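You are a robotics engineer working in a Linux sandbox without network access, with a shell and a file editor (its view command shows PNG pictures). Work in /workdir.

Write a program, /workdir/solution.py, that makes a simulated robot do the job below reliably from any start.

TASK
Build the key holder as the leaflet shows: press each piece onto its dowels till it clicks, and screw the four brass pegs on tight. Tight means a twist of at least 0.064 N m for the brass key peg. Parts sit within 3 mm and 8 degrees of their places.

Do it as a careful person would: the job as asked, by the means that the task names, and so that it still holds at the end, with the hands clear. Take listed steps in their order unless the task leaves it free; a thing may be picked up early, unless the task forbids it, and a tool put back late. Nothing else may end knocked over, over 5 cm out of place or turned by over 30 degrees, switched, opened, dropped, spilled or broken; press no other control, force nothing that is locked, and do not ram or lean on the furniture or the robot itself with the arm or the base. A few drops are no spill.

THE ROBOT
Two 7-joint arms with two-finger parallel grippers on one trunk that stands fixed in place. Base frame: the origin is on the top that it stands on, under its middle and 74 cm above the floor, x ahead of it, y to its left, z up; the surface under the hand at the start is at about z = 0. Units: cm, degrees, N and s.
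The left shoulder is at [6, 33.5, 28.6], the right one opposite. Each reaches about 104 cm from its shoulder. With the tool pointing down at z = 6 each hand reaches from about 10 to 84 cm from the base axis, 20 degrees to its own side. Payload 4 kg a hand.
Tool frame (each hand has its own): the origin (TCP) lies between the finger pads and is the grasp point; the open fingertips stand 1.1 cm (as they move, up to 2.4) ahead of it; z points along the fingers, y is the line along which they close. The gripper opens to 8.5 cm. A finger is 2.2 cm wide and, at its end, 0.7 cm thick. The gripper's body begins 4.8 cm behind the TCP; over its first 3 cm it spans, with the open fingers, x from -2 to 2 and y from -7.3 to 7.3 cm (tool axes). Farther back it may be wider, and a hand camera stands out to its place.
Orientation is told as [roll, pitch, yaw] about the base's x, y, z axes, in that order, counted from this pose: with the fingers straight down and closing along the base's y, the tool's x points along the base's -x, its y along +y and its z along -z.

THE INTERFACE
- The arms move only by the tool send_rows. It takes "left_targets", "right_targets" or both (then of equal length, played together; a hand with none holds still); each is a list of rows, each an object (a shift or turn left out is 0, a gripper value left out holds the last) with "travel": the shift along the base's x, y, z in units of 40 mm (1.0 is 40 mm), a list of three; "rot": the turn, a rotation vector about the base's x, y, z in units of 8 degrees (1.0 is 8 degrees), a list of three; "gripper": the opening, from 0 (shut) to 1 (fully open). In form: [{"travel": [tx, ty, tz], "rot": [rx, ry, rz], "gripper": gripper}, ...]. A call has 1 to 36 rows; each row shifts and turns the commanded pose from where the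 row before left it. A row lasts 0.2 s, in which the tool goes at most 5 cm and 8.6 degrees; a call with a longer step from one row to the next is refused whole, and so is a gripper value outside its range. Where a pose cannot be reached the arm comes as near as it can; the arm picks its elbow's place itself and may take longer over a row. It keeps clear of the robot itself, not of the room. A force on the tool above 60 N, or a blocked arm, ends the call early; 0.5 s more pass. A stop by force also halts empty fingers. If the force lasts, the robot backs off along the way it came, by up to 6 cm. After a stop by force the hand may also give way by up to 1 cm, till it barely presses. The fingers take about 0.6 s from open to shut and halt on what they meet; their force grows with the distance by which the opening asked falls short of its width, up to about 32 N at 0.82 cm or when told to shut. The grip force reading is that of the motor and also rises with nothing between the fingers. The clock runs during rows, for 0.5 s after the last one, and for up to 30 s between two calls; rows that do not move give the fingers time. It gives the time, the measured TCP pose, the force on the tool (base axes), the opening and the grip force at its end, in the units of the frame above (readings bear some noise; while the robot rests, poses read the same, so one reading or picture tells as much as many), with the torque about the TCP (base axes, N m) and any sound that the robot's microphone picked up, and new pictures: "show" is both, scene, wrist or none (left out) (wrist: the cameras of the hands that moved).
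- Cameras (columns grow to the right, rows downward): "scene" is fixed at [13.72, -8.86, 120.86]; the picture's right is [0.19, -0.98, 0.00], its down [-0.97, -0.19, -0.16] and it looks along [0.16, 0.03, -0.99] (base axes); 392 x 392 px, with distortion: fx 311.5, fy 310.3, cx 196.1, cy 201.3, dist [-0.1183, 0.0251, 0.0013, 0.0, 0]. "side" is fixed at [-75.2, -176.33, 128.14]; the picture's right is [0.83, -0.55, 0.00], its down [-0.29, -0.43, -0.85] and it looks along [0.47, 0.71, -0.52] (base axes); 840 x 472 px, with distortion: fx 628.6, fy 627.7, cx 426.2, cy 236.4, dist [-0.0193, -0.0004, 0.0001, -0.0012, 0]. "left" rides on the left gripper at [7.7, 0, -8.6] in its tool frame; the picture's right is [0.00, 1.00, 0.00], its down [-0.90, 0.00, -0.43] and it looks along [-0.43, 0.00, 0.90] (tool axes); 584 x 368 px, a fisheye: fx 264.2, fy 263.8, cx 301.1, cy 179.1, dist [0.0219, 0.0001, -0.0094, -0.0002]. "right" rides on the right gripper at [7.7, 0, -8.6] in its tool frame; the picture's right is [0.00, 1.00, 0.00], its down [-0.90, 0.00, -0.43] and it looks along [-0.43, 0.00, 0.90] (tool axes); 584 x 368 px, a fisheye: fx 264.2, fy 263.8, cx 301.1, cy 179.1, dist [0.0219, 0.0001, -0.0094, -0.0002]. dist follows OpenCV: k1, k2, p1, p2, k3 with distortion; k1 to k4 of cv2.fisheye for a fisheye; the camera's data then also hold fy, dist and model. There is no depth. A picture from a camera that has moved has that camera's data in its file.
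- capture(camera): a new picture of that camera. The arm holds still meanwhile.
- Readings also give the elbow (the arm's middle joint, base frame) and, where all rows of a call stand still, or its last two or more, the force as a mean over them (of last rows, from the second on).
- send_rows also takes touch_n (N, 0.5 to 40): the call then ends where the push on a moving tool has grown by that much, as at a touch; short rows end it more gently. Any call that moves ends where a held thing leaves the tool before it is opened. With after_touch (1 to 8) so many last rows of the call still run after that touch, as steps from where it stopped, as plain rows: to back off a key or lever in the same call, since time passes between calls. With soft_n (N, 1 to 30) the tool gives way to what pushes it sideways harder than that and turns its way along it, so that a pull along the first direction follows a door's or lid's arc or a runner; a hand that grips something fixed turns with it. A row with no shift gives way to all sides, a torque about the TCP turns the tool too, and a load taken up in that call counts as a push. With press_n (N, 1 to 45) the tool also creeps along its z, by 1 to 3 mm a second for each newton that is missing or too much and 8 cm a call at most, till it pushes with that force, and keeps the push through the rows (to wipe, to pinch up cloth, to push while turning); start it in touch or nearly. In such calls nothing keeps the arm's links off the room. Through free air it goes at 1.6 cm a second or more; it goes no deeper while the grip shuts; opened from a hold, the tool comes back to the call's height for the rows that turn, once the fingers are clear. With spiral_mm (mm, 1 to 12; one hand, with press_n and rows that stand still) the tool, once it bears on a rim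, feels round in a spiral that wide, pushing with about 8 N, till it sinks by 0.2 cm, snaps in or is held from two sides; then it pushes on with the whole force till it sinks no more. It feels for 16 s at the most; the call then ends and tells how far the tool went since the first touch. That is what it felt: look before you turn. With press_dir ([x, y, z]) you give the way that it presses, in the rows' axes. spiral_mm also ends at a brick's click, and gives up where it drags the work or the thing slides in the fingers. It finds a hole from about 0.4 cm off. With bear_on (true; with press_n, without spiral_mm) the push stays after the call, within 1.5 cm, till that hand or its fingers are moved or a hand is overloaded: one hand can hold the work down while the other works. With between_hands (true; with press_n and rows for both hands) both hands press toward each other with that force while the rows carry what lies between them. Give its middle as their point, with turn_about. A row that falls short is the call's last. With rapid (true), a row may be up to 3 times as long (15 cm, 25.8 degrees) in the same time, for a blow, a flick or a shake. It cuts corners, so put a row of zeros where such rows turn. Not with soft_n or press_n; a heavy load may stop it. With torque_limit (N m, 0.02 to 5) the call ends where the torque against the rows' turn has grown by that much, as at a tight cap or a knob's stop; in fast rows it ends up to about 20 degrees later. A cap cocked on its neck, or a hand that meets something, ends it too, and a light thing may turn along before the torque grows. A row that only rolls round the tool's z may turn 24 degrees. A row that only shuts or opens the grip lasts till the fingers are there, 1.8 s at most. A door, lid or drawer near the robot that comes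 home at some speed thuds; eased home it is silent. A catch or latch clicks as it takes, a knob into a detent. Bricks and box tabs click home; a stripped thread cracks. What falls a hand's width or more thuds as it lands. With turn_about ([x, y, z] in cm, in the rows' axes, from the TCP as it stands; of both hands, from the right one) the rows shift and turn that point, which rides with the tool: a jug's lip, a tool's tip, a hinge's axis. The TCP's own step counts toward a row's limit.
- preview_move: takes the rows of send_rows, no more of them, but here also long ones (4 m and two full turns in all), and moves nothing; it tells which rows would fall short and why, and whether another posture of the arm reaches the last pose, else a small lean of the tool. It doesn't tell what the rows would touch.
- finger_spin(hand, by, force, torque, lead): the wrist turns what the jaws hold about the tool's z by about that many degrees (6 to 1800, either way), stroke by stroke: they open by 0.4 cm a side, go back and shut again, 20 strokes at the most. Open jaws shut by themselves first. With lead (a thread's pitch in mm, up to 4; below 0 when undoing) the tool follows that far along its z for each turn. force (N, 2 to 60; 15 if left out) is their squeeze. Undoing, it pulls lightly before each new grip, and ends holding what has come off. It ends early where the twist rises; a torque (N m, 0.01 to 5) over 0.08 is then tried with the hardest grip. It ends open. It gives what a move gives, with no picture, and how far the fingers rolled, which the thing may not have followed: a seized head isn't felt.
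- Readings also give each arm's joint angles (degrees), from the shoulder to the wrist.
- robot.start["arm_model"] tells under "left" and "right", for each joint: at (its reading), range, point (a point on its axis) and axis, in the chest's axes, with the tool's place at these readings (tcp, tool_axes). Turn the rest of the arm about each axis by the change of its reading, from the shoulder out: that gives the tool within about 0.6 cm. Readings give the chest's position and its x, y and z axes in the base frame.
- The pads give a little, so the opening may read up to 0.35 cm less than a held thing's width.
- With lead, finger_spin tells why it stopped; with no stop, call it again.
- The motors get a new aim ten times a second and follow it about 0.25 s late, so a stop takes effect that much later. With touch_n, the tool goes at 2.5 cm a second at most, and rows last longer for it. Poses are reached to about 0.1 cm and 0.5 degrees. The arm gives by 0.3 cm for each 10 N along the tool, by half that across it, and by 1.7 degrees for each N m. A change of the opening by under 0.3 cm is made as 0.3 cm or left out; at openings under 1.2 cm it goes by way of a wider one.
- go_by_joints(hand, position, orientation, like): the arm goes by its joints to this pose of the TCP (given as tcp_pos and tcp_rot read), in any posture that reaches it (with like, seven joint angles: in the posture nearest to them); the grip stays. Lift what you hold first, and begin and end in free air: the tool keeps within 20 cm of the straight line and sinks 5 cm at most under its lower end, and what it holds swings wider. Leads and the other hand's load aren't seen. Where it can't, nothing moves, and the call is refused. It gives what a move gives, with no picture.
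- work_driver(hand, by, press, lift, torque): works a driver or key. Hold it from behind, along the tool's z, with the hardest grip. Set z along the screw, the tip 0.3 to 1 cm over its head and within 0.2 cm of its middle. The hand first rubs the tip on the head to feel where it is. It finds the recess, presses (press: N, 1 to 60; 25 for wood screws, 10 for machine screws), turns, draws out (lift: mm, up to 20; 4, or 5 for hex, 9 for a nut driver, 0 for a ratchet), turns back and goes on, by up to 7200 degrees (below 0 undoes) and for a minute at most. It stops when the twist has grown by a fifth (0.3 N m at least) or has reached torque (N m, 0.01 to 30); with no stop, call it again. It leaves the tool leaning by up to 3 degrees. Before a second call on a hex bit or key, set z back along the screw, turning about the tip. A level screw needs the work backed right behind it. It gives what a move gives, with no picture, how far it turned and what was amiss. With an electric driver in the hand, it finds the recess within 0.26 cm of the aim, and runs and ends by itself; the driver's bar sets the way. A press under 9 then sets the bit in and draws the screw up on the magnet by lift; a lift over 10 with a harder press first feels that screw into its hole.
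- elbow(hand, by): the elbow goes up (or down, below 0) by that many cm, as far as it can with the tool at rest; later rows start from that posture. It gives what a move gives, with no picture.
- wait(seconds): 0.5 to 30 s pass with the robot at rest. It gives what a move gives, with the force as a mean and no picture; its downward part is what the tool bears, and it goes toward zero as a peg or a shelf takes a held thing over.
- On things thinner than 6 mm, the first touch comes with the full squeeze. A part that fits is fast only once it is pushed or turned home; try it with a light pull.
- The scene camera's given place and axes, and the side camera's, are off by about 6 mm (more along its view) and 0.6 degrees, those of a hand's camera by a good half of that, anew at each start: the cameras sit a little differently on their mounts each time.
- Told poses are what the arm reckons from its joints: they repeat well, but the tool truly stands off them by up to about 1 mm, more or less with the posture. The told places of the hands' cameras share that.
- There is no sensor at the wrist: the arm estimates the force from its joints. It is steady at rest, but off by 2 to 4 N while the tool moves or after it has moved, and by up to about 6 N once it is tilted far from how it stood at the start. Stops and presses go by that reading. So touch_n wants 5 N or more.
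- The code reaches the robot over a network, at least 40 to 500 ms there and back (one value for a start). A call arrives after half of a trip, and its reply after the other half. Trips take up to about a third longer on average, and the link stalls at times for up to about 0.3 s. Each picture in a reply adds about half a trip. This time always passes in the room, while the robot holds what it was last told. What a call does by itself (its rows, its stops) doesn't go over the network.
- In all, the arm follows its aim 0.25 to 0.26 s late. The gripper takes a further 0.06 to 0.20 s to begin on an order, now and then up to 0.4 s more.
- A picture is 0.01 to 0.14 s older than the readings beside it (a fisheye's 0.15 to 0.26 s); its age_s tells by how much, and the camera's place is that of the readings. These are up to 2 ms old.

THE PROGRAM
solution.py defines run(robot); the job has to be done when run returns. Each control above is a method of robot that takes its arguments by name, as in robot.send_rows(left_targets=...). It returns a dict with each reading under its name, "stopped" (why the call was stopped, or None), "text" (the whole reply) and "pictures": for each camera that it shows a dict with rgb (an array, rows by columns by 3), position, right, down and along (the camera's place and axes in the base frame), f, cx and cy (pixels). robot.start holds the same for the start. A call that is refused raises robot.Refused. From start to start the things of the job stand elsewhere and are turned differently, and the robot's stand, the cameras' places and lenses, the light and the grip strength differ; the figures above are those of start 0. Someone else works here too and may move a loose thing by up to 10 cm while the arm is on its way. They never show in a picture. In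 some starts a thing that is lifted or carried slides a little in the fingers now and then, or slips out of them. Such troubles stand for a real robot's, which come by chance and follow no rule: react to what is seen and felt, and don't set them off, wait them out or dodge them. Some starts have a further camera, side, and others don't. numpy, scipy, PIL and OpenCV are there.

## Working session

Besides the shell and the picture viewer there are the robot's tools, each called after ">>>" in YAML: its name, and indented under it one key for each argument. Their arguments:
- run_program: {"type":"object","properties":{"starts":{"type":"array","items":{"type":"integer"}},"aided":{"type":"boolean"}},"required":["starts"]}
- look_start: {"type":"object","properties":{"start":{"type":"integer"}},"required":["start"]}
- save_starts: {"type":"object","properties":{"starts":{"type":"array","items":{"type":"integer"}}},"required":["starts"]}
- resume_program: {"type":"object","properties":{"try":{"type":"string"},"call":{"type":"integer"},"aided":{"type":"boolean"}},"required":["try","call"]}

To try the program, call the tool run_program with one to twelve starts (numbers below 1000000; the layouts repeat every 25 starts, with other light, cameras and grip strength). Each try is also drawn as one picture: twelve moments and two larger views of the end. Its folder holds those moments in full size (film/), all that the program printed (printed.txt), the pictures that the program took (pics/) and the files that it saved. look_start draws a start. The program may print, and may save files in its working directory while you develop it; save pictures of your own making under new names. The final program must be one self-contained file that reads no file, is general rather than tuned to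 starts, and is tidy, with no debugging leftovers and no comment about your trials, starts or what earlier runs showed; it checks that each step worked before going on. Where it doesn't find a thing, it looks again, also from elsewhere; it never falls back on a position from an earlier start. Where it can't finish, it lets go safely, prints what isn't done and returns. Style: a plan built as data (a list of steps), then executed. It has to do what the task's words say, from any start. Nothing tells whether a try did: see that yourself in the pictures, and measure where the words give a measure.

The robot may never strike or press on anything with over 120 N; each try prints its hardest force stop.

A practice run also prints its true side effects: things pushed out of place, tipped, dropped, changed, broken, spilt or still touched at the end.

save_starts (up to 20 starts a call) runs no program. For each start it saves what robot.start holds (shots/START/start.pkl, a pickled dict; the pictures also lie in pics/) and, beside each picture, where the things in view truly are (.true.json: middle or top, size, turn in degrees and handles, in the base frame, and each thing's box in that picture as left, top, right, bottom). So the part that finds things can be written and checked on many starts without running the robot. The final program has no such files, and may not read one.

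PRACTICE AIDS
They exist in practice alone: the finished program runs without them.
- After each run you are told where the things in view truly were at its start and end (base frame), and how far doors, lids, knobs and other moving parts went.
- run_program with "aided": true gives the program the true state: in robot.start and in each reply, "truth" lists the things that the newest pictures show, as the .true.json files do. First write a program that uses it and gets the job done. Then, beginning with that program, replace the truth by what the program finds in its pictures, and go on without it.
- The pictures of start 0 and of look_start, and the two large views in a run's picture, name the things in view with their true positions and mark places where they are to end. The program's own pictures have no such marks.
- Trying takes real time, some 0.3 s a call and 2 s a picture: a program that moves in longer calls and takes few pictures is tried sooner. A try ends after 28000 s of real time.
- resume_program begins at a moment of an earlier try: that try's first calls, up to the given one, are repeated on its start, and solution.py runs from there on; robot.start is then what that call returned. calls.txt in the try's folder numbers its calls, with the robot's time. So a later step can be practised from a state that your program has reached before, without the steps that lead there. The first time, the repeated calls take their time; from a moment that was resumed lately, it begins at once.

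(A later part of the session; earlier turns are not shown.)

```bash
cd /workdir; cat src/e_room.py src/ee_parts.py src/f_bench.py
```

```text
# ---------------------------------------------------------------------------------------------
# Finding the big things by their colours. A colour is a tint of View.tints and its tolerance.
# ---------------------------------------------------------------------------------------------

GREY = ((0, 0, 0), (0.45, 0.07, 0.07))
WOOD = ((0.25, 0.19, 0.36), (0.35, 0.08, 0.14))
PAPER = ((0.6, 0.04, 0.05), (0.4, 0.1, 0.12))

LEAFLET_SIZE, LEAFLET_LEAN, LEAFLET_DEPTH = (42.0, 29.7), 64.0, 20.0


def likeness(tints, colour):
    return 1 / (1 + (((tints - colour[0]) / colour[1]) ** 2).sum(axis=-1) ** 3)


def grid(*ranges):
    return np.stack(np.meshgrid(*ranges, indexing="ij"), axis=-1).reshape(-1, len(ranges))


def along_outline(outline, margin, count):
    """Points spread along a convex outline, this far outside of it."""
    sides = np.roll(outline, -1, axis=0) - outline
    shares = (np.arange(count) + 0.5) / count
    return np.concatenate([corner + shares[:, None] * side + margin * unit(side[::-1] * (1, -1))
                           for corner, side in zip(outline, sides)])


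def raised(points, z=0.0):
    return np.c_[points, np.full(len(points), z)]


def match_colour(views, colour, inside, outside, frame, places, steps):
    """The pose at which the inside points have the colour and the others have not, and how clearly.

    places are the x, y and turn in the frame to begin with, and steps their spacing.
    """
    maps = [np.dstack([view.free * likeness(view.tints, colour), view.free]).astype(np.float32) for view in views]
    points = np.r_[inside, outside]
    weights = np.r_[np.full(len(inside), 1 / len(inside)), np.full(len(outside), -1 / len(outside))]

    def scores(batch):
        flat = (points[:, 0] + 1j * points[:, 1]) * np.exp(1j * np.radians(batch[:, 2:])) + batch[:, :1] + 1j * batch[:, 1:2]
        world = apply(frame, np.dstack([flat.real, flat.imag, np.broadcast_to(points[:, 2], flat.shape)]))
        seen = sum(sample(image, view.project(world)) for view, image in zip(views, maps))
        return (seen[..., 0] + 0.003) / (seen[..., 1] + 0.01) @ weights

    steps = np.array(steps, float)
    for keep in (12, 6, 3, 1, 1):
        values = np.concatenate([scores(batch) for batch in np.array_split(places, len(places) // 2000 + 1)])
        best = places[np.argsort(-values)[:keep]]
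        steps /= 2
        places = (best[:, None] + grid(*[[-2, -1, 0, 1, 2] if step else [0] for step in steps]) * steps).reshape(-1, 3)
    x, y, angle = best[0]
    return frame @ shift(x, y) @ turn(z=angle), values.max()


def find_board(views, near=None):
    inside = raised(np.r_[along_outline(BOARD.outline, -0.7, 6), along_outline(BOARD.outline, -2.5, 4)], BOARD_TOP)
    outside = raised(np.r_[along_outline(BOARD.outline, 0.7, 6), along_outline(BOARD.outline, 2.5, 4)], BOARD_TOP)
    if near is None:
        return match_colour(views, WOOD, inside, outside, np.eye(4), grid(range(6, 70, 4), range(-48, 49, 4), range(0, 360, 15)), (4, 4, 15))
    return match_colour(views, WOOD, inside, outside, near, grid(range(-4, 5, 2), range(-4, 5, 2), range(-8, 9, 4)), (2, 2, 4))


def find_leaflet(views, board):
    """The pose of the middle of the leaflet's lower edge; it stands facing the board."""
    face = rectangle(*LEAFLET_SIZE, 0, LEAFLET_SIZE[1] / 2)
    inside, outside = (apply(turn(x=LEAFLET_LEAN), raised(np.r_[along_outline(face, 0.6 * side, 8), along_outline(face, 1.8 * side, 5)]))
                       for side in (-1, 1))
    return match_colour(views, PAPER, inside, outside, board, grid(range(-45, 46, 3), range(21, 52, 2), range(-24, 25, 6)), (3, 2, 6))


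def find_table(views, board):
    """The lower and upper corner of the table top in the board's frame."""
    xs, ys = np.arange(-90, 90.1, 1.0), np.arange(-60, 75.1, 1.0)
    world = apply(board, raised(grid(xs, ys)))
    votes = []
    for view in views:
        pixels = view.project(world)
        tints = sample(view.tints, pixels.reshape(len(xs), len(ys), 2))
        coloured = np.linalg.norm(tints[..., 1:], axis=2) > 0.25
        votes.append(view.shows(pixels).reshape(coloured.shape) * (likeness(tints, GREY) - coloured))
    votes = np.sign(np.round(np.sum(votes, axis=0)))

    def end(places, profile, side):
        beyond = side * places > 20
        return (places[beyond][::side])[np.cumsum(profile[beyond][::side] + 0.01).argmax()]

    low, high = np.array([-50, -20]), np.array([50, 40])
    for _ in range(2):
        across = votes[:, (ys > low[1]) & (ys < high[1])].mean(axis=1)
        along = votes[(xs > low[0]) & (xs < high[0])].mean(axis=0)
        low, high = (np.array([end(xs, across, side), end(ys, along, side)]) for side in (-1, 1))
    return low, high


# ---------------------------------------------------------------------------------------------
# Finding the parts
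# ---------------------------------------------------------------------------------------------

SURE = 0.45
FAINT = (MORTAR, SIEVE)             # their colour is nearly the table's


@dataclass(eq=False)
class Part:
    kind: Kind
    pose: np.ndarray
    score: float = 1.0
    step: Step = None               # where it has been fitted

    @property
    def corners(self):
        return apply(self.pose, self.kind.solid.corners)

    @property
    def upright(self):
        return self.pose[2, 2] > 0.9

    def overlaps(self, other):
        return any(b.kind.solid.contains(apply(inverse(b.pose) @ a.pose, 0.7 * a.kind.solid.skin)).any()
                   for a, b in ((self, other), (other, self)))


def colour_of(kind, slack=1.0):
    spread = 0.07 + 0.25 * math.hypot(*kind.tint[1:])
    return kind.tint, slack * np.array([0.6, spread, spread])


def grown(mask, pixels):
    return cv2.dilate(mask.astype(np.uint8), cv2.getStructuringElement(cv2.MORPH_ELLIPSE, (2 * pixels + 1,) * 2)) > 0


def stands_out(tints):
    return (np.linalg.norm(tints[..., 1:], axis=-1) > 0.11) | (tints[..., 0] < -0.7)


def rate(view, kind, fit, mask):
    """How sure a match is: by its edges, by its colour, and by the bare table round it."""
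    inside = view.silhouette(kind.solid, fit.pose)
    margin = math.ceil(0.4 * view.scale(fit.pose[:3, 3]))
    around = view.tints[grown(inside, 2 * margin + 1) & ~grown(inside, margin + 1) & (mask > 0)]
    inside = view.tints[inside & (view.free > 0)]
    if not len(inside) or not len(around):
        return 0.0
    runs_on = np.mean(stands_out(around) * likeness(around, colour_of(kind)))
    return fit.support * min(1.0, fit.seen / 0.8) * likeness(inside.mean(axis=0), colour_of(kind)) * (1 - runs_on)


def fit_part(view, kind, place, reach, mask):
    """The best match of a loose part within reach of a place, in any way that it can rest.

    A bar is taken to lie about along the place's x.
    """
    scale = view.scale(place[:3, 3])
    step = min(12, 320 / (kind.solid.size.max() * scale))
    guesses = []
    for rest, period in kind.rests:
        for angle in step * np.arange(-4, 5) if kind in BARS else np.arange(0, period or 1, step):
            pose = place @ turn(z=angle) @ rest
            pixels, score = best_shift(view, [(kind.solid, pose)], math.ceil(reach * scale))
            guesses.append((score, shifted_in_picture(view, pose, pixels)))
    guesses.sort(key=lambda guess: -guess[0])
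    fits = [refine(view, [(kind.solid, np.eye(4))], pose, (0.4, 0.4, 0, 0, 0, 6), windows=(3.5, 2.5, 2.0, 1.5, 1.0, 0.8))
            for score, pose in guesses[:8] if score > max(0.12, 0.7 * guesses[0][0])]
    return max((Part(kind, fit.pose, rate(view, kind, fit, mask)) for fit in fits),
               key=lambda part: part.score, default=Part(kind, place, 0.0))


def detect(view, kinds, mask):
    """The loose parts of these kinds that the picture may show within the mask."""
    smooth = cv2.GaussianBlur(view.tints, (0, 0), 1.5)
    grain = cv2.cornerMinEigenVal(np.ascontiguousarray(smooth[..., 0]), 21)
    plain = stands_out(smooth)
    found = []
    for kind in kinds:
        coloured = (mask > 0) & (likeness(smooth, colour_of(kind, 1.25)) > 0.5)
        coloured &= (grain > 5e-4) & ~grown(np.linalg.norm(smooth[..., 1:], axis=2) > 0.2, 10) if kind in FAINT else plain
        for _ in range(3 if kind is PEG else 1):
            new = [part for patch in patches(coloured) for part in [fit_patch(view, kind, patch, mask)] if part and part.score > SURE]
            found += new
            for part in new:
                coloured &= ~grown(view.silhouette(kind.solid, part.pose), 3)
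    return found


def choose(sightings, known=()):
    """The surest sightings that together with the known parts make up no more than the kit."""
    chosen = list(known)
    for part in sorted(sightings, key=lambda part: -part.score - 0.008 * part.kind.solid.size.max()):
        wanted = sum(step.kind is part.kind for step in PLAN) - sum(other.kind is part.kind for other in chosen)
        if wanted > 0 and not any(part.overlaps(other) for other in chosen):
            chosen.append(part)
    return chosen


def patches(mask):
    mask = cv2.morphologyEx(mask.astype(np.uint8), cv2.MORPH_OPEN, np.ones((3, 3)))
    count, labels, stats, _ = cv2.connectedComponentsWithStats(cv2.morphologyEx(mask, cv2.MORPH_CLOSE, np.ones((7, 7))))
    return [np.argwhere(labels == label)[:, ::-1].astype(float) for label in range(1, count) if stats[label, 4] > 25]


def fit_patch(view, kind, pixels, mask):
    """The best match of a part with a patch of its colour."""
    points = view.on_level(pixels, min(kind.height, 3) * 0.7)[:, :2]
    (x, y), sides, angle = cv2.minAreaRect(points.astype(np.float32))
    size = kind.solid.size.max()
    area = len(pixels) / view.scale(np.array([x, y, 0])) ** 2
    if not 0.45 * size < max(sides) < 1.6 * size + 6 or area < (0.4 if kind in FAINT else 0.2) * size * kind.solid.size.min():
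        return None
    place = shift(x, y) @ turn(z=angle if sides[0] > sides[1] else angle + 90)
    return fit_part(view, kind, place, np.clip(1.2 + abs(max(sides) - size) / 2, 0, 4), mask)


def refit(view, part, axes):
    """The best match of a held part that may have slid or tipped between the fingers."""
    fits = []
    for tilt in (0, -6, 6, -14, 14):
        pose = nudged(part.pose, np.array([0, 0, 0, 0, tilt, 0]), axes)
        pixels, _ = best_shift(view, [(part.kind.solid, pose)], math.ceil(view.scale(pose[:3, 3])))
        fits.append(refine(view, [(part.kind.solid, np.eye(4))], shifted_in_picture(view, pose, pixels), (0.5, 0.2, 0.5, 1, 6, 2), axes,
                           windows=(4, 3, 2.5, 2, 1.5, 1, 0.8)))
    return max(fits, key=lambda fit: fit.support * fit.seen)


# ---------------------------------------------------------------------------------------------
# The bench: what stands on it, and the ways of the hands between these things
# ---------------------------------------------------------------------------------------------

MAST = [drum(4.9, 0, 7), box((-8.5, 6.8), (-2.6, 2.6), (7, 11.5)), drum(2.6, 7, 45, -2)]


class Bench:
    def __init__(self, robot):
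        self.link = Link(robot)
        self.hands = [Hand(self.link, "left"), Hand(self.link, "right")]
        self.board = None
        self.table = None           # its lower and upper corner in the board's frame
        self.furniture = {name: Hull(corners) for name, corners in enumerate(MAST)}
        self.walls = []
        self.parking = {}
        self.parts = []
        self.doubted = []           # sightings that a closer look did not bear out
        self.shunned = []           # the hands and poses of moves that went wrong

    def other(self, hand):
        return self.hands[hand is self.hands[0]]

    def look(self, hand=None):
        """A new picture of this hand's camera, or of the scene, without what the robot hides in it."""
        camera = hand.name if hand else "scene"
        view = View(self.link.call("capture", camera=camera)["pictures"][camera], hand.mount if hand else np.eye(4))
        for each in self.hands:
            for corners in each.body()[:2 if each is hand else None]:
                view.cover(corners)
        for corners in gripper_pieces(hand.width) if hand else ():
            view.cover(apply(hand.pose, corners), 2)
        return view

    def bare_top(self, view, reach=52):
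        """The mask of the table top within reach of the camera, without the furniture and the fitted parts."""
        points = view.on_level(view.pixels, 0)
        flat = apply(inverse(self.board), points)[..., :2]
        within = ((flat > self.table[0] + 1) & (flat < self.table[1] - 1)).all(axis=2)
        mask = view.free * within * (np.linalg.norm(points - view.eye, axis=2) < reach)
        for body in [*self.furniture.values(), *(part for part in self.parts if part.step)]:
            view.cover(body.corners, 0, mask)
        return mask

    def loose(self, kind):
        return [part for part in self.parts if part.kind is kind and not part.step]

    def landmarks(self):
        """The board, the fitted parts and the bare pins, in the board's frame."""
        fitted = [part for part in self.parts if part.step]
        pins = [pin for step in PLAN if not any(part.step is step for part in fitted) for pin in step.pins]
        return [(BOARD, np.eye(4)), *pins, *((part.kind.solid, part.step.seat) for part in fitted)]

    def obstacles(self, hand, but=None, parked=False):
        """What this hand has to keep clear of; parked takes the other arm as out of the way."""
        other = self.other(hand)
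        bodies = [hand.body()[0], *other.body()[:1 if parked else None]]
        bodies += [part.corners for part in self.parts if part not in (but, hand.holding)]
        return [*self.furniture.values(), *self.walls, *map(Hull, bodies)]

    def strain(self, hand, pose):
        """How awkward a pose is for the arm, or infinite if it is out of reach."""
        elbow = hand.elbow_at(pose)
        bearing, _, _, twist, *lean = hand.polar(pose)
        if elbow is None or abs(twist - 180) > 168:
            return math.inf
        span = np.linalg.norm(apply(pose, (0, 0, -hand.WRIST)) - hand.shoulder)
        strain = ((twist - 180) / 110) ** 4 + np.linalg.norm(lean) / 15 + max(0, 28 - span, 1.5 * (span - 68))
        strain += max(0, -hand.side * bearing - 60) / 8
        if self.table is not None:
            places = apply(inverse(self.board), [elbow, *apply(pose, [(0, 0, -hand.WRIST), (6, 0, -10), (0, 0, -6)])])[:, :2]
            beyond = np.maximum(self.table[0] - places, places - self.table[1]).max(axis=1)
            strain += max(0, (beyond + (9, 5, 4, 6)).max()) / 2
        return strain

    def route(self, hand, goal, width):
        """A free way to the goal: up, round the shoulder, and down."""
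        points, hulls = hand.shape(width), self.obstacles(hand)
        start, end = hand.present_polar(), hand.polar(goal)
        for height, ring in ((CRUISE, None), (CRUISE, 34), (CRUISE, 44), (12.5, None), (12.5, 34), (12.5, 44), (29, 44)):
            stops = [start, end] if ring is None else [start, *[[p[0], ring, *p[2:]] for p in (start, end)], end]
            places = np.concatenate([hand.arc(a, b) for a, b in zip(stops, stops[1:])])
            poses = [shift(z=max(0, height - apply(pose, points)[:, 2].min())) @ pose
                     for pose in (hand.from_polar(*place) for place in places)]
            if any(hand.elbow_at(pose) is None for pose in poses if distance(pose, hand.pose) > 8):
                continue
            gaps = [clearance(apply(pose, points), hulls) for pose in poses]
            if min(gaps) >= min(1.0, gaps[0] - 0.1, gaps[-1] - 0.1) and min(gaps) > 0:
                way = [*line(hand.pose, poses[0]), *poses, *line(poses[-1], goal)]
                way = [step for a, b in zip([hand.pose, *way], way) for step in line(a, b, 4.5, 8.4)]
                if hand.can_follow(way):
                    return way
        return None

    def go(self, hand, goal, opening=None):
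        """Takes a hand to the goal, after the other one has made way."""
        other = self.other(hand)
        if other in self.parking and not other.holding and distance(other.pose, self.parking[other]) > 1:
            self.travel(other, self.parking[other])
        self.travel(hand, goal, opening)

    def travel(self, hand, goal, opening=None):
        way = self.route(hand, goal, max(hand.width, opening or 0))
        if way is None:
            raise NoWay(f"the {hand.name} hand finds no free way")
        stopped = hand.follow(way, opening, rest=2)["stopped"]
        if stopped or np.linalg.norm(difference(goal, hand.pose)[:3]) > 1:
            raise Setback(f"the {hand.name} hand did not get there: {stopped or 'it fell short'}")

    def easiest(self, hand, poses, room=1.5):
        """Those of the poses that the open hand can take, the easiest first."""
        hulls, points = self.obstacles(hand, parked=True), hand_shape(hand.OPEN)
        rated = sorted((self.strain(hand, pose), index) for index, pose in enumerate(poses))
        return (poses[index] for strain, index in rated
                if strain < math.inf and clearance(apply(poses[index], points), hulls) >= room)

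    def look_from(self, hand, poses):
        """A picture from the easiest of these poses that the hand can get to."""
        for pose in islice(self.easiest(hand, poses), 4):
            try:
                self.go(hand, pose, hand.OPEN)
                return self.look(hand)
            except Setback as setback:
                print(f"Looking from elsewhere: {setback}.")
        return None

    def above(self, hand, point, z, twists):
        bearing, radius = hand.polar(shift(*point) @ DOWN)[:2]
        return [hand.from_polar(bearing, np.clip(radius, 17 + 0.85 * z, 62), z, twist) for twist in twists]


def get_bearings(bench):
    """Finds the board, the table and the leaflet, and corrects the places of the hands' cameras."""
    views = []
    for bearing in (None, 0, 25):
        for hand in bench.hands if bearing is not None else ():
            start = hand.present_polar()
            near = (start[0], 35, 19, start[3], 0, 0)
            places = np.r_[hand.arc(start, near), hand.arc(near, (hand.side * bearing, *near[1:]))]
            hand.follow([hand.from_polar(*place) for place in places], hand.OPEN, rest=2)
        views += [bench.look(), *map(bench.look, bench.hands)]
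        bench.board, clarity = find_board(views)
        if clarity > 0.6:
            break
    if clarity < 0.45:
        raise Impasse("the board is not to be seen")
    note_surroundings(bench, views)
    middle = apply(bench.board, (0, 6, 0))
    for hand in bench.hands:
        places = [hand.from_polar(hand.side * bearing, 30, 15, 180) for bearing in range(-20, 101, 10)]
        bench.parking[hand] = min(places, key=lambda pose: 4 * bench.strain(hand, pose) - min(48, distance(pose, shift(*middle))))
    for hand in bench.hands:
        views += calibrate(bench, hand)
    bench.board = nudged(bench.board, difference(bench.hands[0].board, bench.board) / 2)
    note_surroundings(bench, views)
    outline = np.r_[BOARD.outline, along_outline(BOARD.outline, 1.8, 5)]
    bench.furniture["board"] = Hull(apply(bench.board, np.r_[raised(outline), raised(outline, BOARD_TOP)]))


def note_surroundings(bench, views):
    """Takes note of the table top and the leaflet. There may be walls beside and behind the table."""
    (left, front), (right, back) = bench.table = find_table(views, bench.board)
    sides = [((left - 40, left - 4), (front, back + 40)), ((right + 4, right + 40), (front, back + 40)), ((left, right), (back + 4, back + 40))]
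    bench.walls = [Hull(apply(bench.board, box(xs, ys, (0, 100)))) for xs, ys in sides]
    pose, clarity = find_leaflet(views, bench.board)
    if clarity > 0.25:
        width, length = LEAFLET_SIZE
        top = apply(turn(x=LEAFLET_LEAN), (0, length + 1, 0))
        section = [(-1, 0), (top[1] - 1, top[2]), (top[1] + 1, top[2]), (LEAFLET_DEPTH, 0)]
        bench.furniture["leaflet"] = Hull(apply(pose, [(x, y, z) for x in (-width / 2 - 1, width / 2 + 1) for y, z in section]))


def fit_board(bench, view, z):
    """The board's pose in a picture whose camera may be off by this height."""
    rough = find_board([view], shift(z=z) @ bench.board)[0]
    outline = refine(view, [(BOARD, np.eye(4))], rough, (0.5, 0.5, 0.3, 0.3, 0.3, 1), windows=(5, 4, 3, 2, 1.5))
    return refine(view, bench.landmarks(), outline.pose, (0.3, 0.3, 0.3, 1, 1, 1))


def calibrate(bench, hand):
    """Finds how the hand's camera truly sits, and the board's exact pose, from three sides."""
    sights = []
    for twists, z in (((90, 70, 110), 15), ((180, 160, 200), 15), ((270, 290, 250), 15), ((135, 120), 20), ((225, 240), 20)):
        view = bench.look_from(hand, bench.above(hand, apply(bench.board, (0, 6, 0)), z, twists))
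        if view:
            fit = max((fit_board(bench, view, z) for z in np.linspace(-1.8, 1.8, 5)), key=lambda fit: fit.support)
            if fit.support > 0.6:
                sights.append((view, fit))
        if len(sights) == 3:
            break
    else:
        raise Impasse(f"the {hand.name} camera does not make out the board")

    def unpack(values):
        return nudged(np.eye(4), values[:6]), nudged(bench.board, np.r_[values[6:8], 0, 0, 0, values[8]])

    def misses(values):
        mount, board = unpack(values)
        return np.concatenate([values[:6] / 0.5, *(
            np.linalg.solve(np.linalg.cholesky(fit.spread + 0.03 ** 2 * np.eye(6)),
                            difference(view.told @ mount @ inverse(view.pose) @ fit.pose, board)) for view, fit in sights)])

    hand.mount, hand.board = unpack(least_squares(misses, np.zeros(9)).x)
    bench.board = hand.board
    for view, _ in sights:
        view.pose = view.told @ hand.mount
    return [view for view, _ in sights]


def sweep(bench, around=None):
    """Pictures of the table top, one after the other, till all of it has been seen."""
    cells = apply(bench.board, raised(grid(*(np.arange(low + 4, high - 3, 4.0) for low, high in zip(*bench.table))), 1.0))
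    hulls = [*bench.furniture.values(), *(Hull(hand.body()[0]) for hand in bench.hands)]
    cells = cells[[clearance(cell[None], hulls) > 0.5 for cell in cells]]
    worth = np.ones(len(cells)) if around is None else 1 / (0.05 + (np.linalg.norm(cells - around, axis=1) / 25) ** 2)
    stations = []
    for hand in bench.hands:
        poses = [hand.from_polar(hand.side * bearing, radius, min(24, radius - 14), twist)
                 for bearing, radius, twist in grid(range(-90, 91, 15), (30, 38, 48, 58), (90, 180, 270))]
        for pose in bench.easiest(hand, poses, 2.0):
            x, y, z = (apply(inverse(pose), cells) - CAMERA).T
            if bench.strain(hand, pose) < 2:
                stations.append((hand, pose, (x > -0.55 * z) & (x < 0.17 * z) & (np.abs(y) < 0.85 * z)))
    last = None
    while stations:
        gains = [worth[shown].sum() * (1.5 if hand is last else 1) for hand, _, shown in stations]
        last, pose, shown = stations.pop(int(np.argmax(gains)))
        if np.count_nonzero(worth[shown]) < 4:
            return
        view = bench.look_from(last, [pose])
        if view:
            worth[view.shows(view.project(cells), bench.bare_top(view, 47))] = 0
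            yield view


def survey(bench):
    """Finds the parts, and takes note of whatever else stands on the table."""
    views = [(view, bench.bare_top(view)) for view in sweep(bench)]
    kinds = list(dict.fromkeys(step.kind for step in PLAN))
    bench.parts = choose([part for view, mask in views for part in detect(view, kinds, mask)])
    for view, mask in views:
        for part in bench.parts:
            view.cover(part.corners, 6, mask)
        for patch in patches((mask > 0) & (np.linalg.norm(view.tints[..., 1:], axis=2) > 0.5)):
            (x, y), sides, _ = cv2.minAreaRect(view.on_level(patch, 4)[:, :2].astype(np.float32))
            if min(sides) > 4.5:
                bench.furniture[round(x / 8), round(y / 8)] = Hull(drum(5.5, 0, 10, x, y))


def search(bench, kind):
    """Looks for a missing part, beginning where it was last thought to be."""
    sightings, known = [], len(bench.parts)
    around = next((part.pose[:3, 3] for part in reversed(bench.doubted) if part.kind is kind), None)
    for view in sweep(bench, around):
        for part in detect(view, [kind], bench.bare_top(view)):
            part.score *= 0.75 ** sum(kind is other.kind and distance(part.pose, other.pose) < 2 for other in bench.doubted)
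            sightings.append(part)
        if any(part.score > 0.6 for part in choose(sightings, bench.parts)[known:]):
            break
    bench.parts = choose(sightings, bench.parts)
    if len(bench.parts) == known:
        raise Impasse(f"the {kind.name} is not to be seen")
```

```bash
cd /workdir; cat src/g_plan.py src/h_take.py
```

```text
# ---------------------------------------------------------------------------------------------
# Choosing a grip, and where to take a part with it
# ---------------------------------------------------------------------------------------------

SLACK = 0.6                         # by how much the fingers open to let go among neighbours
LEANS = (0, 12, -12, 22, -22, 32, -32, 42, 52)


@dataclass(eq=False)
class Move:
    """One hand takes a part as it rests, and brings it to the target."""
    hand: Hand
    grip: np.ndarray                # the tool's pose in the part's frame
    width: float
    opening: float
    cost: float
    aim: str = None                 # "fit", "set down" or "hand over"
    target: np.ndarray = None
    swing: int = 0                  # how far the hand can turn clockwise at the target


def pinch(part, centre, yaw, lean, low):
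    """The tool's pose and opening for a grip round this point, with the fingertips at the height low.

    A lean above zero tips the hand away from its camera.
    """
    frame = shift(*centre) @ turn(z=yaw)
    outline = apply(inverse(frame) @ part.pose, part.kind.solid.edges[:, :3])
    across = outline[(np.abs(outline[:, 0]) < 1.15) & (outline[:, 2] > low - centre[2]), 1]
    width = np.ptp(across)
    sine, cosine, rise = abs(math.sin(math.radians(lean))), math.cos(math.radians(lean)), max(0.3, centre[2] - low)
    wide = min(rise * cosine / max(sine, 1e-6), (2.2 - rise * sine) / cosine)
    side = -1 if lean < 0 else 1
    corner = shift(side * (wide - rise * sine / cosine) / 2, (across.min() + across.max()) / 2, low - centre[2])
    return frame @ corner @ DOWN @ turn(y=lean) @ shift(1.1 * side, 0, -fingertip(width)), width


def holds(part, spare):
    """The middle, the yaw and the drawback of each way to hold a part; spare ones only serve to shift it."""
    kind, pose = part.kind, part.pose
    if kind is PEG and not part.upright:
        return [(apply(pose, (0, 0, 0.85)), heading(pose[:3, 2]), 0)]
    ways = [(x, y, angle, 0.3 * abs(x)) for x, y, angle in kind.holds]
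    if spare and kind.holds is not ALL_ROUND:
        angle = kind.holds[0][2]
        length = kind.solid.size[angle // 90]
        if length < 7:
            ways.append((0, 0, angle + 90, 1.5))
        if length > 5:
            ways += [(*apply(turn(z=angle), (side * min(3.1, length / 2 - 1.1), 0, 0))[:2], angle, 1.2) for side in (-1, 1)]
    return [(apply(pose, (x, y, 0)), heading(pose[:3, 0]) + angle, cost) for x, y, angle, cost in ways]


class Planner:
    """Finds the next move for a part on the way to its place."""

    def __init__(self, bench, part, step):
        self.bench, self.part, self.step = bench, part, step
        pins = [Hull(apply(bench.board @ pose, pin.corners)) for other in PLAN if other is not step for pin, pose in other.pins]
        self.hulls = {hand: bench.obstacles(hand, part, parked=True) + pins for hand in bench.hands}
        self.known = {}

    def cost(self, hand, pose, opening, room, extra=()):
        """How awkward and how tight it is to come down to a pose; infinite without this much room."""
        key = (hand, opening, room, len(extra), np.round(pose, 2).tobytes())
            cost = max(self.bench.strain(hand, pose), self.bench.strain(hand, shift(z=CRUISE) @ pose) - 1)
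            if cost < math.inf:
                points = apply(pose, hand_shape(math.ceil(opening * 5) / 5))
                gap = clearance(points, self.hulls[hand])
                free = gap >= room and points[:, 2].min() > 0.15 and clearance(points, extra) > 0.1
                free = free and all(clearance(points + (0, 0, z), self.hulls[hand]) >= room for z in (3, CRUISE))
                cost += 2 * sum(other is hand and alike(pose, shunned) for other, shunned in self.bench.shunned)
                cost = cost + max(0, 2 - gap / (2 * room)) if free else math.inf
            self.known[key] = cost

    def picks(self, part, leans, lows, spare=False):
        """The ways to take a part, the best first."""
        moves, itself = [], [Hull(part.corners)]
        for (centre, yaw, drawback), flip, lean, low in product(holds(part, spare), (0, 180), leans, lows):
            pose, width = pinch(part, centre, yaw + flip, lean, low)
            bite = part.corners[:, 2].max() - low
            drawback += max(0, apply(inverse(pose), part.corners)[:, 0].max() - CAMERA[0] - 1.5)
            for hand in self.bench.hands:
                cost, margin = min((self.cost(hand, pose, width + margin, 0.3, itself) + 2.2 - margin, margin) for margin in (2.2, 1.1))
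                cost += drawback + 3 * max(0, 1.2 - bite) + 0.3 * abs(bite - 1.5) + 0.8 * (not alike(pose, hand.pose))
                if cost < math.inf:
                    moves.append(Move(hand, inverse(part.pose) @ pose, width, width + margin, cost))
        return sorted(moves, key=lambda move: move.cost)

    def fittings(self, part):
        """Moves that take a standing part straight to its place.

        The hand needs room to swing there: to screw a peg on, or to try the window the other way round.
        """
        kind, pitch = part.kind, part.kind.period or 15
        lows = [1.9] if kind is PEG else np.arange(max(0.35, kind.height - 2.25), kind.height - 0.6, 0.3)
        seats = [self.bench.board @ self.step.seat @ turn(z=-angle) for angle in range(0, 360, pitch)]
        moves = []
        for move in self.picks(part, [0], lows) if part.upright else ():
            costs = [self.cost(move.hand, seat @ move.grip, move.width + SLACK + 0.4 * (kind is PEG), 0.12) for seat in seats]
            for swing, drawback in {WINDOW: [(90, 0)], PEG: [(120, 0), (60, 2), (30, 4)]}.get(kind, [(0, 0)]):
                worst = np.max([np.roll(costs, -count) for count in range(swing // pitch + 1)], axis=0)
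                if worst.min() < math.inf:
                    moves.append(replace(move, aim="fit", cost=move.cost + worst.min() + drawback, target=seats[worst.argmin()], swing=swing))
        return sorted(moves, key=lambda move: move.cost)

    @cached_property
    def spots(self):
        """Free places on the table from which the part can be fitted, each with its drawback."""
        bench, seat = self.bench, self.bench.board @ self.step.seat
        cells = apply(bench.board, raised(grid(*(np.arange(low + 10, high - 9, 3.0) for low, high in zip(*bench.table))), 0.6))
        fitters = [hand for hand in bench.hands if 25.5 < hand.polar(seat)[1] < 71]
        spots = []
        for cell in cells:
            stretch = min(abs(math.dist(cell[:2], hand.shoulder[:2]) - 44) for hand in fitters or bench.hands)
            gap = clearance(cell[None], self.hulls[bench.hands[0]], 9.0)
            if stretch < 20 and gap > 3.5:
                cramped = 0.15 * max(0, stretch - 8) + 0.4 * (9 - gap) + 0.25 * max(0, 16 - cell[0])
                spots.append((0.03 * math.dist(cell, self.part.pose[:3, 3]) + cramped, cell[:2]))
        spread = []
        for cost, spot in sorted(spots, key=lambda entry: entry[0]):
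            if all(math.dist(spot, other) > 7 for _, other in spread):
                spread.append((cost, spot))
        return spread[:24]

    def settings(self, move, pose):
        """Ways to set the gripped part down with the tilt of this pose, the best first."""
        corners = self.part.kind.solid.edges[::3, :3]
        level = shift(z=-apply(pose, self.part.kind.solid.corners)[:, 2].min()) @ shift(*-pose[:2, 3]) @ pose
        options = [(drawback, shift(*spot) @ turn(z=yaw) @ level) for drawback, spot in self.spots for yaw in range(0, 360, 30)]
        rated = [(drawback + self.bench.strain(move.hand, target @ move.grip), drawback, target) for drawback, target in options]
        for strain, drawback, target in sorted(rated, key=lambda entry: entry[0]):
            if strain < math.inf and clearance(apply(target, corners), self.hulls[move.hand], 3.0) > 2.2:
                cost = self.cost(move.hand, target @ move.grip, move.width + 1.6, 0.5)
                if cost < math.inf:
                    yield replace(move, aim="set down", cost=move.cost + drawback + cost, target=target)

    def showings(self, giver, grip):
        """Ways to hold out a bar, gripped across its height, to the other hand: its pose and that hand's grip."""
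        end, height = np.sign(grip[0, 3]), self.part.kind.height
        other = shift(-2.3 * end, 0, height / 2 - 2.0 + fingertip(1.4)) @ turn(z=90 - 90 * end) @ DOWN
        taker = self.bench.other(giver)
        poses = [shift(x, y, 10.5) @ turn(z=yaw) @ turn(x=45) for x, y, yaw in grid(range(20, 51, 6), range(-20, 21, 10), range(0, 360, 20))]
        rated = [(self.bench.strain(giver, pose @ grip) + self.bench.strain(taker, pose @ other), pose) for pose in poses]
        for strain, pose in sorted(rated, key=lambda entry: entry[0]):
            if strain < math.inf and clearance(apply(pose, self.part.kind.solid.edges[:, :3]), self.hulls[giver]) >= 2:
                stances = [(giver, pose @ grip), (giver, pose @ grip @ shift(z=-5)), (taker, pose @ other), (taker, pose @ other @ shift(z=-5))]
                if all(self.bench.strain(hand, stance) < math.inf and clearance(apply(stance, hand_shape(5)), self.hulls[hand]) >= 2
                       for hand, stance in stances):
                    yield pose, other

    def raisings(self, part):
        """Moves that bring a lying part upright."""
        if part.kind is PEG:
            for move in self.picks(part, (-20, -26, -32), [0.25]):
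                if (part.pose @ move.grip)[:3, 2] @ part.pose[:3, 2] < 0:
                    settings = islice(self.settings(move, levelled(part.pose, UP)), 12)
                    yield from islice((each for each in settings if self.fittings(Part(PEG, each.target))), 2)
        else:
            for move in self.picks(part, [0], [0.25], spare=True):
                if move.grip[0, 3] * move.grip[0, 0] > 3 and all(
                        next(self.showings(move.hand, turn(y=angle) @ move.grip), None) for angle in (0, 180)):
                    yield replace(move, aim="hand over")

    def advances(self, part):
        return iter(self.fittings(part) if part.upright else self.raisings(part))

    def moves(self):
        """The possible next moves, the best first: on toward the place, or else to where that is easier."""
        part = self.part
        direct = list(islice(self.advances(part), 4))
        bearable = 6 if part.upright else 14
        yield from (move for move in direct if move.cost < bearable)
        low = 0.3 if not part.upright else max(0.3, part.kind.height / 2 - 0.9)
        shifts = [shifting for move in self.picks(part, LEANS, [low], spare=True)[:5] for shifting in islice(self.settings(move, part.pose), 8)]
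        for shifting in sorted(shifts, key=lambda move: move.cost):
            following = next(self.advances(Part(part.kind, shifting.target)), None)
            if following and following.cost + 2 < min((move.cost for move in direct), default=math.inf):
                yield shifting
        yield from (move for move in direct if move.cost >= bearable)


# ---------------------------------------------------------------------------------------------
# Taking a part, setting it down and handing it over
# ---------------------------------------------------------------------------------------------

def mesh_angle(view, pose):
    """By how much the sieve's wires are turned from the pose's axes."""
    ticks = np.linspace(-1.1, 1.1, 45)
    pixels = view.project(apply(pose, raised(grid(ticks, ticks), SIEVE.height / 2)))
    along_x, along_y = np.gradient(sample(view.tints[..., 0], pixels.reshape(45, 45, 2)))
    return np.angle(((along_x + 1j * along_y) ** 4).sum(), deg=True) / 4


def sight(bench, hand, part):
    """Takes a close look at a loose part. One that has gone from its place is sought round about."""
    view = bench.look(hand)
    mask = bench.bare_top(view)
    seen = fit_part(view, part.kind, shift(*part.pose[:2, 3]) @ turn(z=heading(part.pose[:3, 0])), 1.5, mask)
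    if seen.score > SURE:
        part.pose = spun(seen.pose, mesh_angle(view, seen.pose)) if part.kind is SIEVE else seen.pose
        return True
    print(f"The {part.kind.name} is not where it was.")
    bench.parts.remove(part)
    bench.doubted.append(part)
    bench.parts = choose(detect(view, [part.kind], mask), bench.parts)
    return False


def approach(bench, step):
    """Brings a hand over a part for this step; gives the part, and a move that a close look bears out."""
    seen = None
    for _ in range(8):
        if not bench.loose(step.kind):
            search(bench, step.kind)
        parts = sorted(bench.loose(step.kind), key=lambda part: (
            part is not seen, not part.upright, distance(part.pose, bench.board @ step.seat)))
        for part, move in ((part, move) for part in parts for move in islice(Planner(bench, part, step).moves(), 8)):
            lookout = move.hand.over(part.pose @ move.grip)
            if part is seen and alike(lookout, move.hand.pose):
                return part, move
            with suppress(NoWay):
                bench.go(move.hand, lookout, Hand.OPEN)
                break
        else:
            raise Setback(f"no hand can get at the {step.kind.name}")
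        seen = part if sight(bench, move.hand, part) else None
    raise Setback(f"the {step.kind.name} is not to be made out")


def close_on(hand, part, grip, width):
    """Shuts the fingers, which centre the part between them and square it."""
    pose = part.pose
    hand.grip(0)
    if not -0.4 < hand.width - width < 0.3:
        hand.release(max(1.0, width + 1 - hand.width))
        raise Setback(f"the fingers did not get the {part.kind.name} as meant")
    hand.holding = part
    hand.held = nudged(inverse(grip), difference(inverse(hand.pose) @ pose, inverse(grip)) * (1, 0, 1, 0, 1, 0))


def take(part, move):
    hand, pose = move.hand, part.pose @ move.grip
    hand.move(hand.over(pose), opening=move.opening, rest=3)
    if hand.move(pose, 1.0, touch_n=8)["stopped"]:
        raise Setback(f"the fingers met something by the {part.kind.name}")
    hand.settle(pose, 0.08, 0.6)
    close_on(hand, part, move.grip, move.width)


def set_down(bench, hand, target):
    part, pose = hand.holding, target @ inverse(hand.held)
    bench.go(hand, hand.over(pose))
    if hand.move(shift(z=0.9) @ pose, 1.0, touch_n=8)["stopped"]:
        raise Setback(f"something is in the way of the {part.kind.name}")
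    if not hand.move(shift(z=-0.8) @ pose, 0.15, touch_n=5)["stopped"]:
        raise Setback(f"the {part.kind.name} did not meet the table")
    hand.release(1.6)
    part.pose = target
    hand.rise()


def put_away(bench, hand, step):
    """Sets the held part down on a free spot, in the way of resting that is nearest to how it is held."""
    part = hand.holding
    side = max((rest[2, :3] * sign for rest, _ in part.kind.rests for sign in (1, -1)), key=lambda axis: axis @ part.pose[2, :3] + 0.1 * axis[2])
    level = levelled(part.pose, side)
    for move in islice(Planner(bench, part, step).settings(Move(hand, inverse(hand.held), hand.width, 0, 0), level), 6):
        with suppress(NoWay):
            bench.shunned.append((hand, move.target @ move.grip))
            return set_down(bench, hand, move.target)
    raise Setback(f"there is no room to set the {part.kind.name} down")


def shows_holes(view, part):
    """Whether the face that is taken for the part's top has the holes in it."""
    def lightness(points):
        pixels = view.project(apply(part.pose, raised(points, part.kind.height / 2)))
        return np.median(sample(view.tints[..., 0], pixels)) if view.shows(pixels).all() else math.nan

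    darker = [lightness(circle(0.12, *hole, 8)) - lightness(circle(0.55, *hole, 12)) for hole in part.kind.holes]
    return any(by < -0.22 for by in darker)


def hand_over(bench, part, step, giver):
    """The other hand takes a lying bar by its faces, from the side without holes, and stands it up."""
    taker = bench.other(giver)
    for _ in range(2):
        for pose, grip in islice(Planner(bench, part, step).showings(giver, inverse(giver.held)), 6):
            with suppress(NoWay):
                bench.go(giver, pose @ inverse(giver.held))
                bench.travel(taker, part.pose @ grip @ shift(z=-5), 4.5)
                break
        else:
            raise Setback("the hands cannot meet")
        view = bench.look(taker)
        fit = refit(view, part, giver.pose[:3, :3])
        if fit.support > 0.4:
            part.pose = fit.pose
        if not shows_holes(view, part):
            break
        giver.held = giver.held @ turn(y=180)
    else:
        raise Setback(f"the {part.kind.name} shows holes on both sides")
    pose = part.pose @ grip
    taker.move(pose @ shift(z=-4))
    if taker.move(pose, 1.0, touch_n=8)["stopped"]:
        taker.move(pose @ shift(z=-5))
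        raise Setback(f"the fingers met the {part.kind.name} too early")
    taker.settle(pose, 0.08, 0.6)
    close_on(taker, part, grip, part.kind.solid.size[1])
    giver.release(2.0)
    giver.move(giver.pose @ shift(z=-5), 1.5)
    part.pose = taker.pose @ taker.held
    put_away(bench, taker, step)
```

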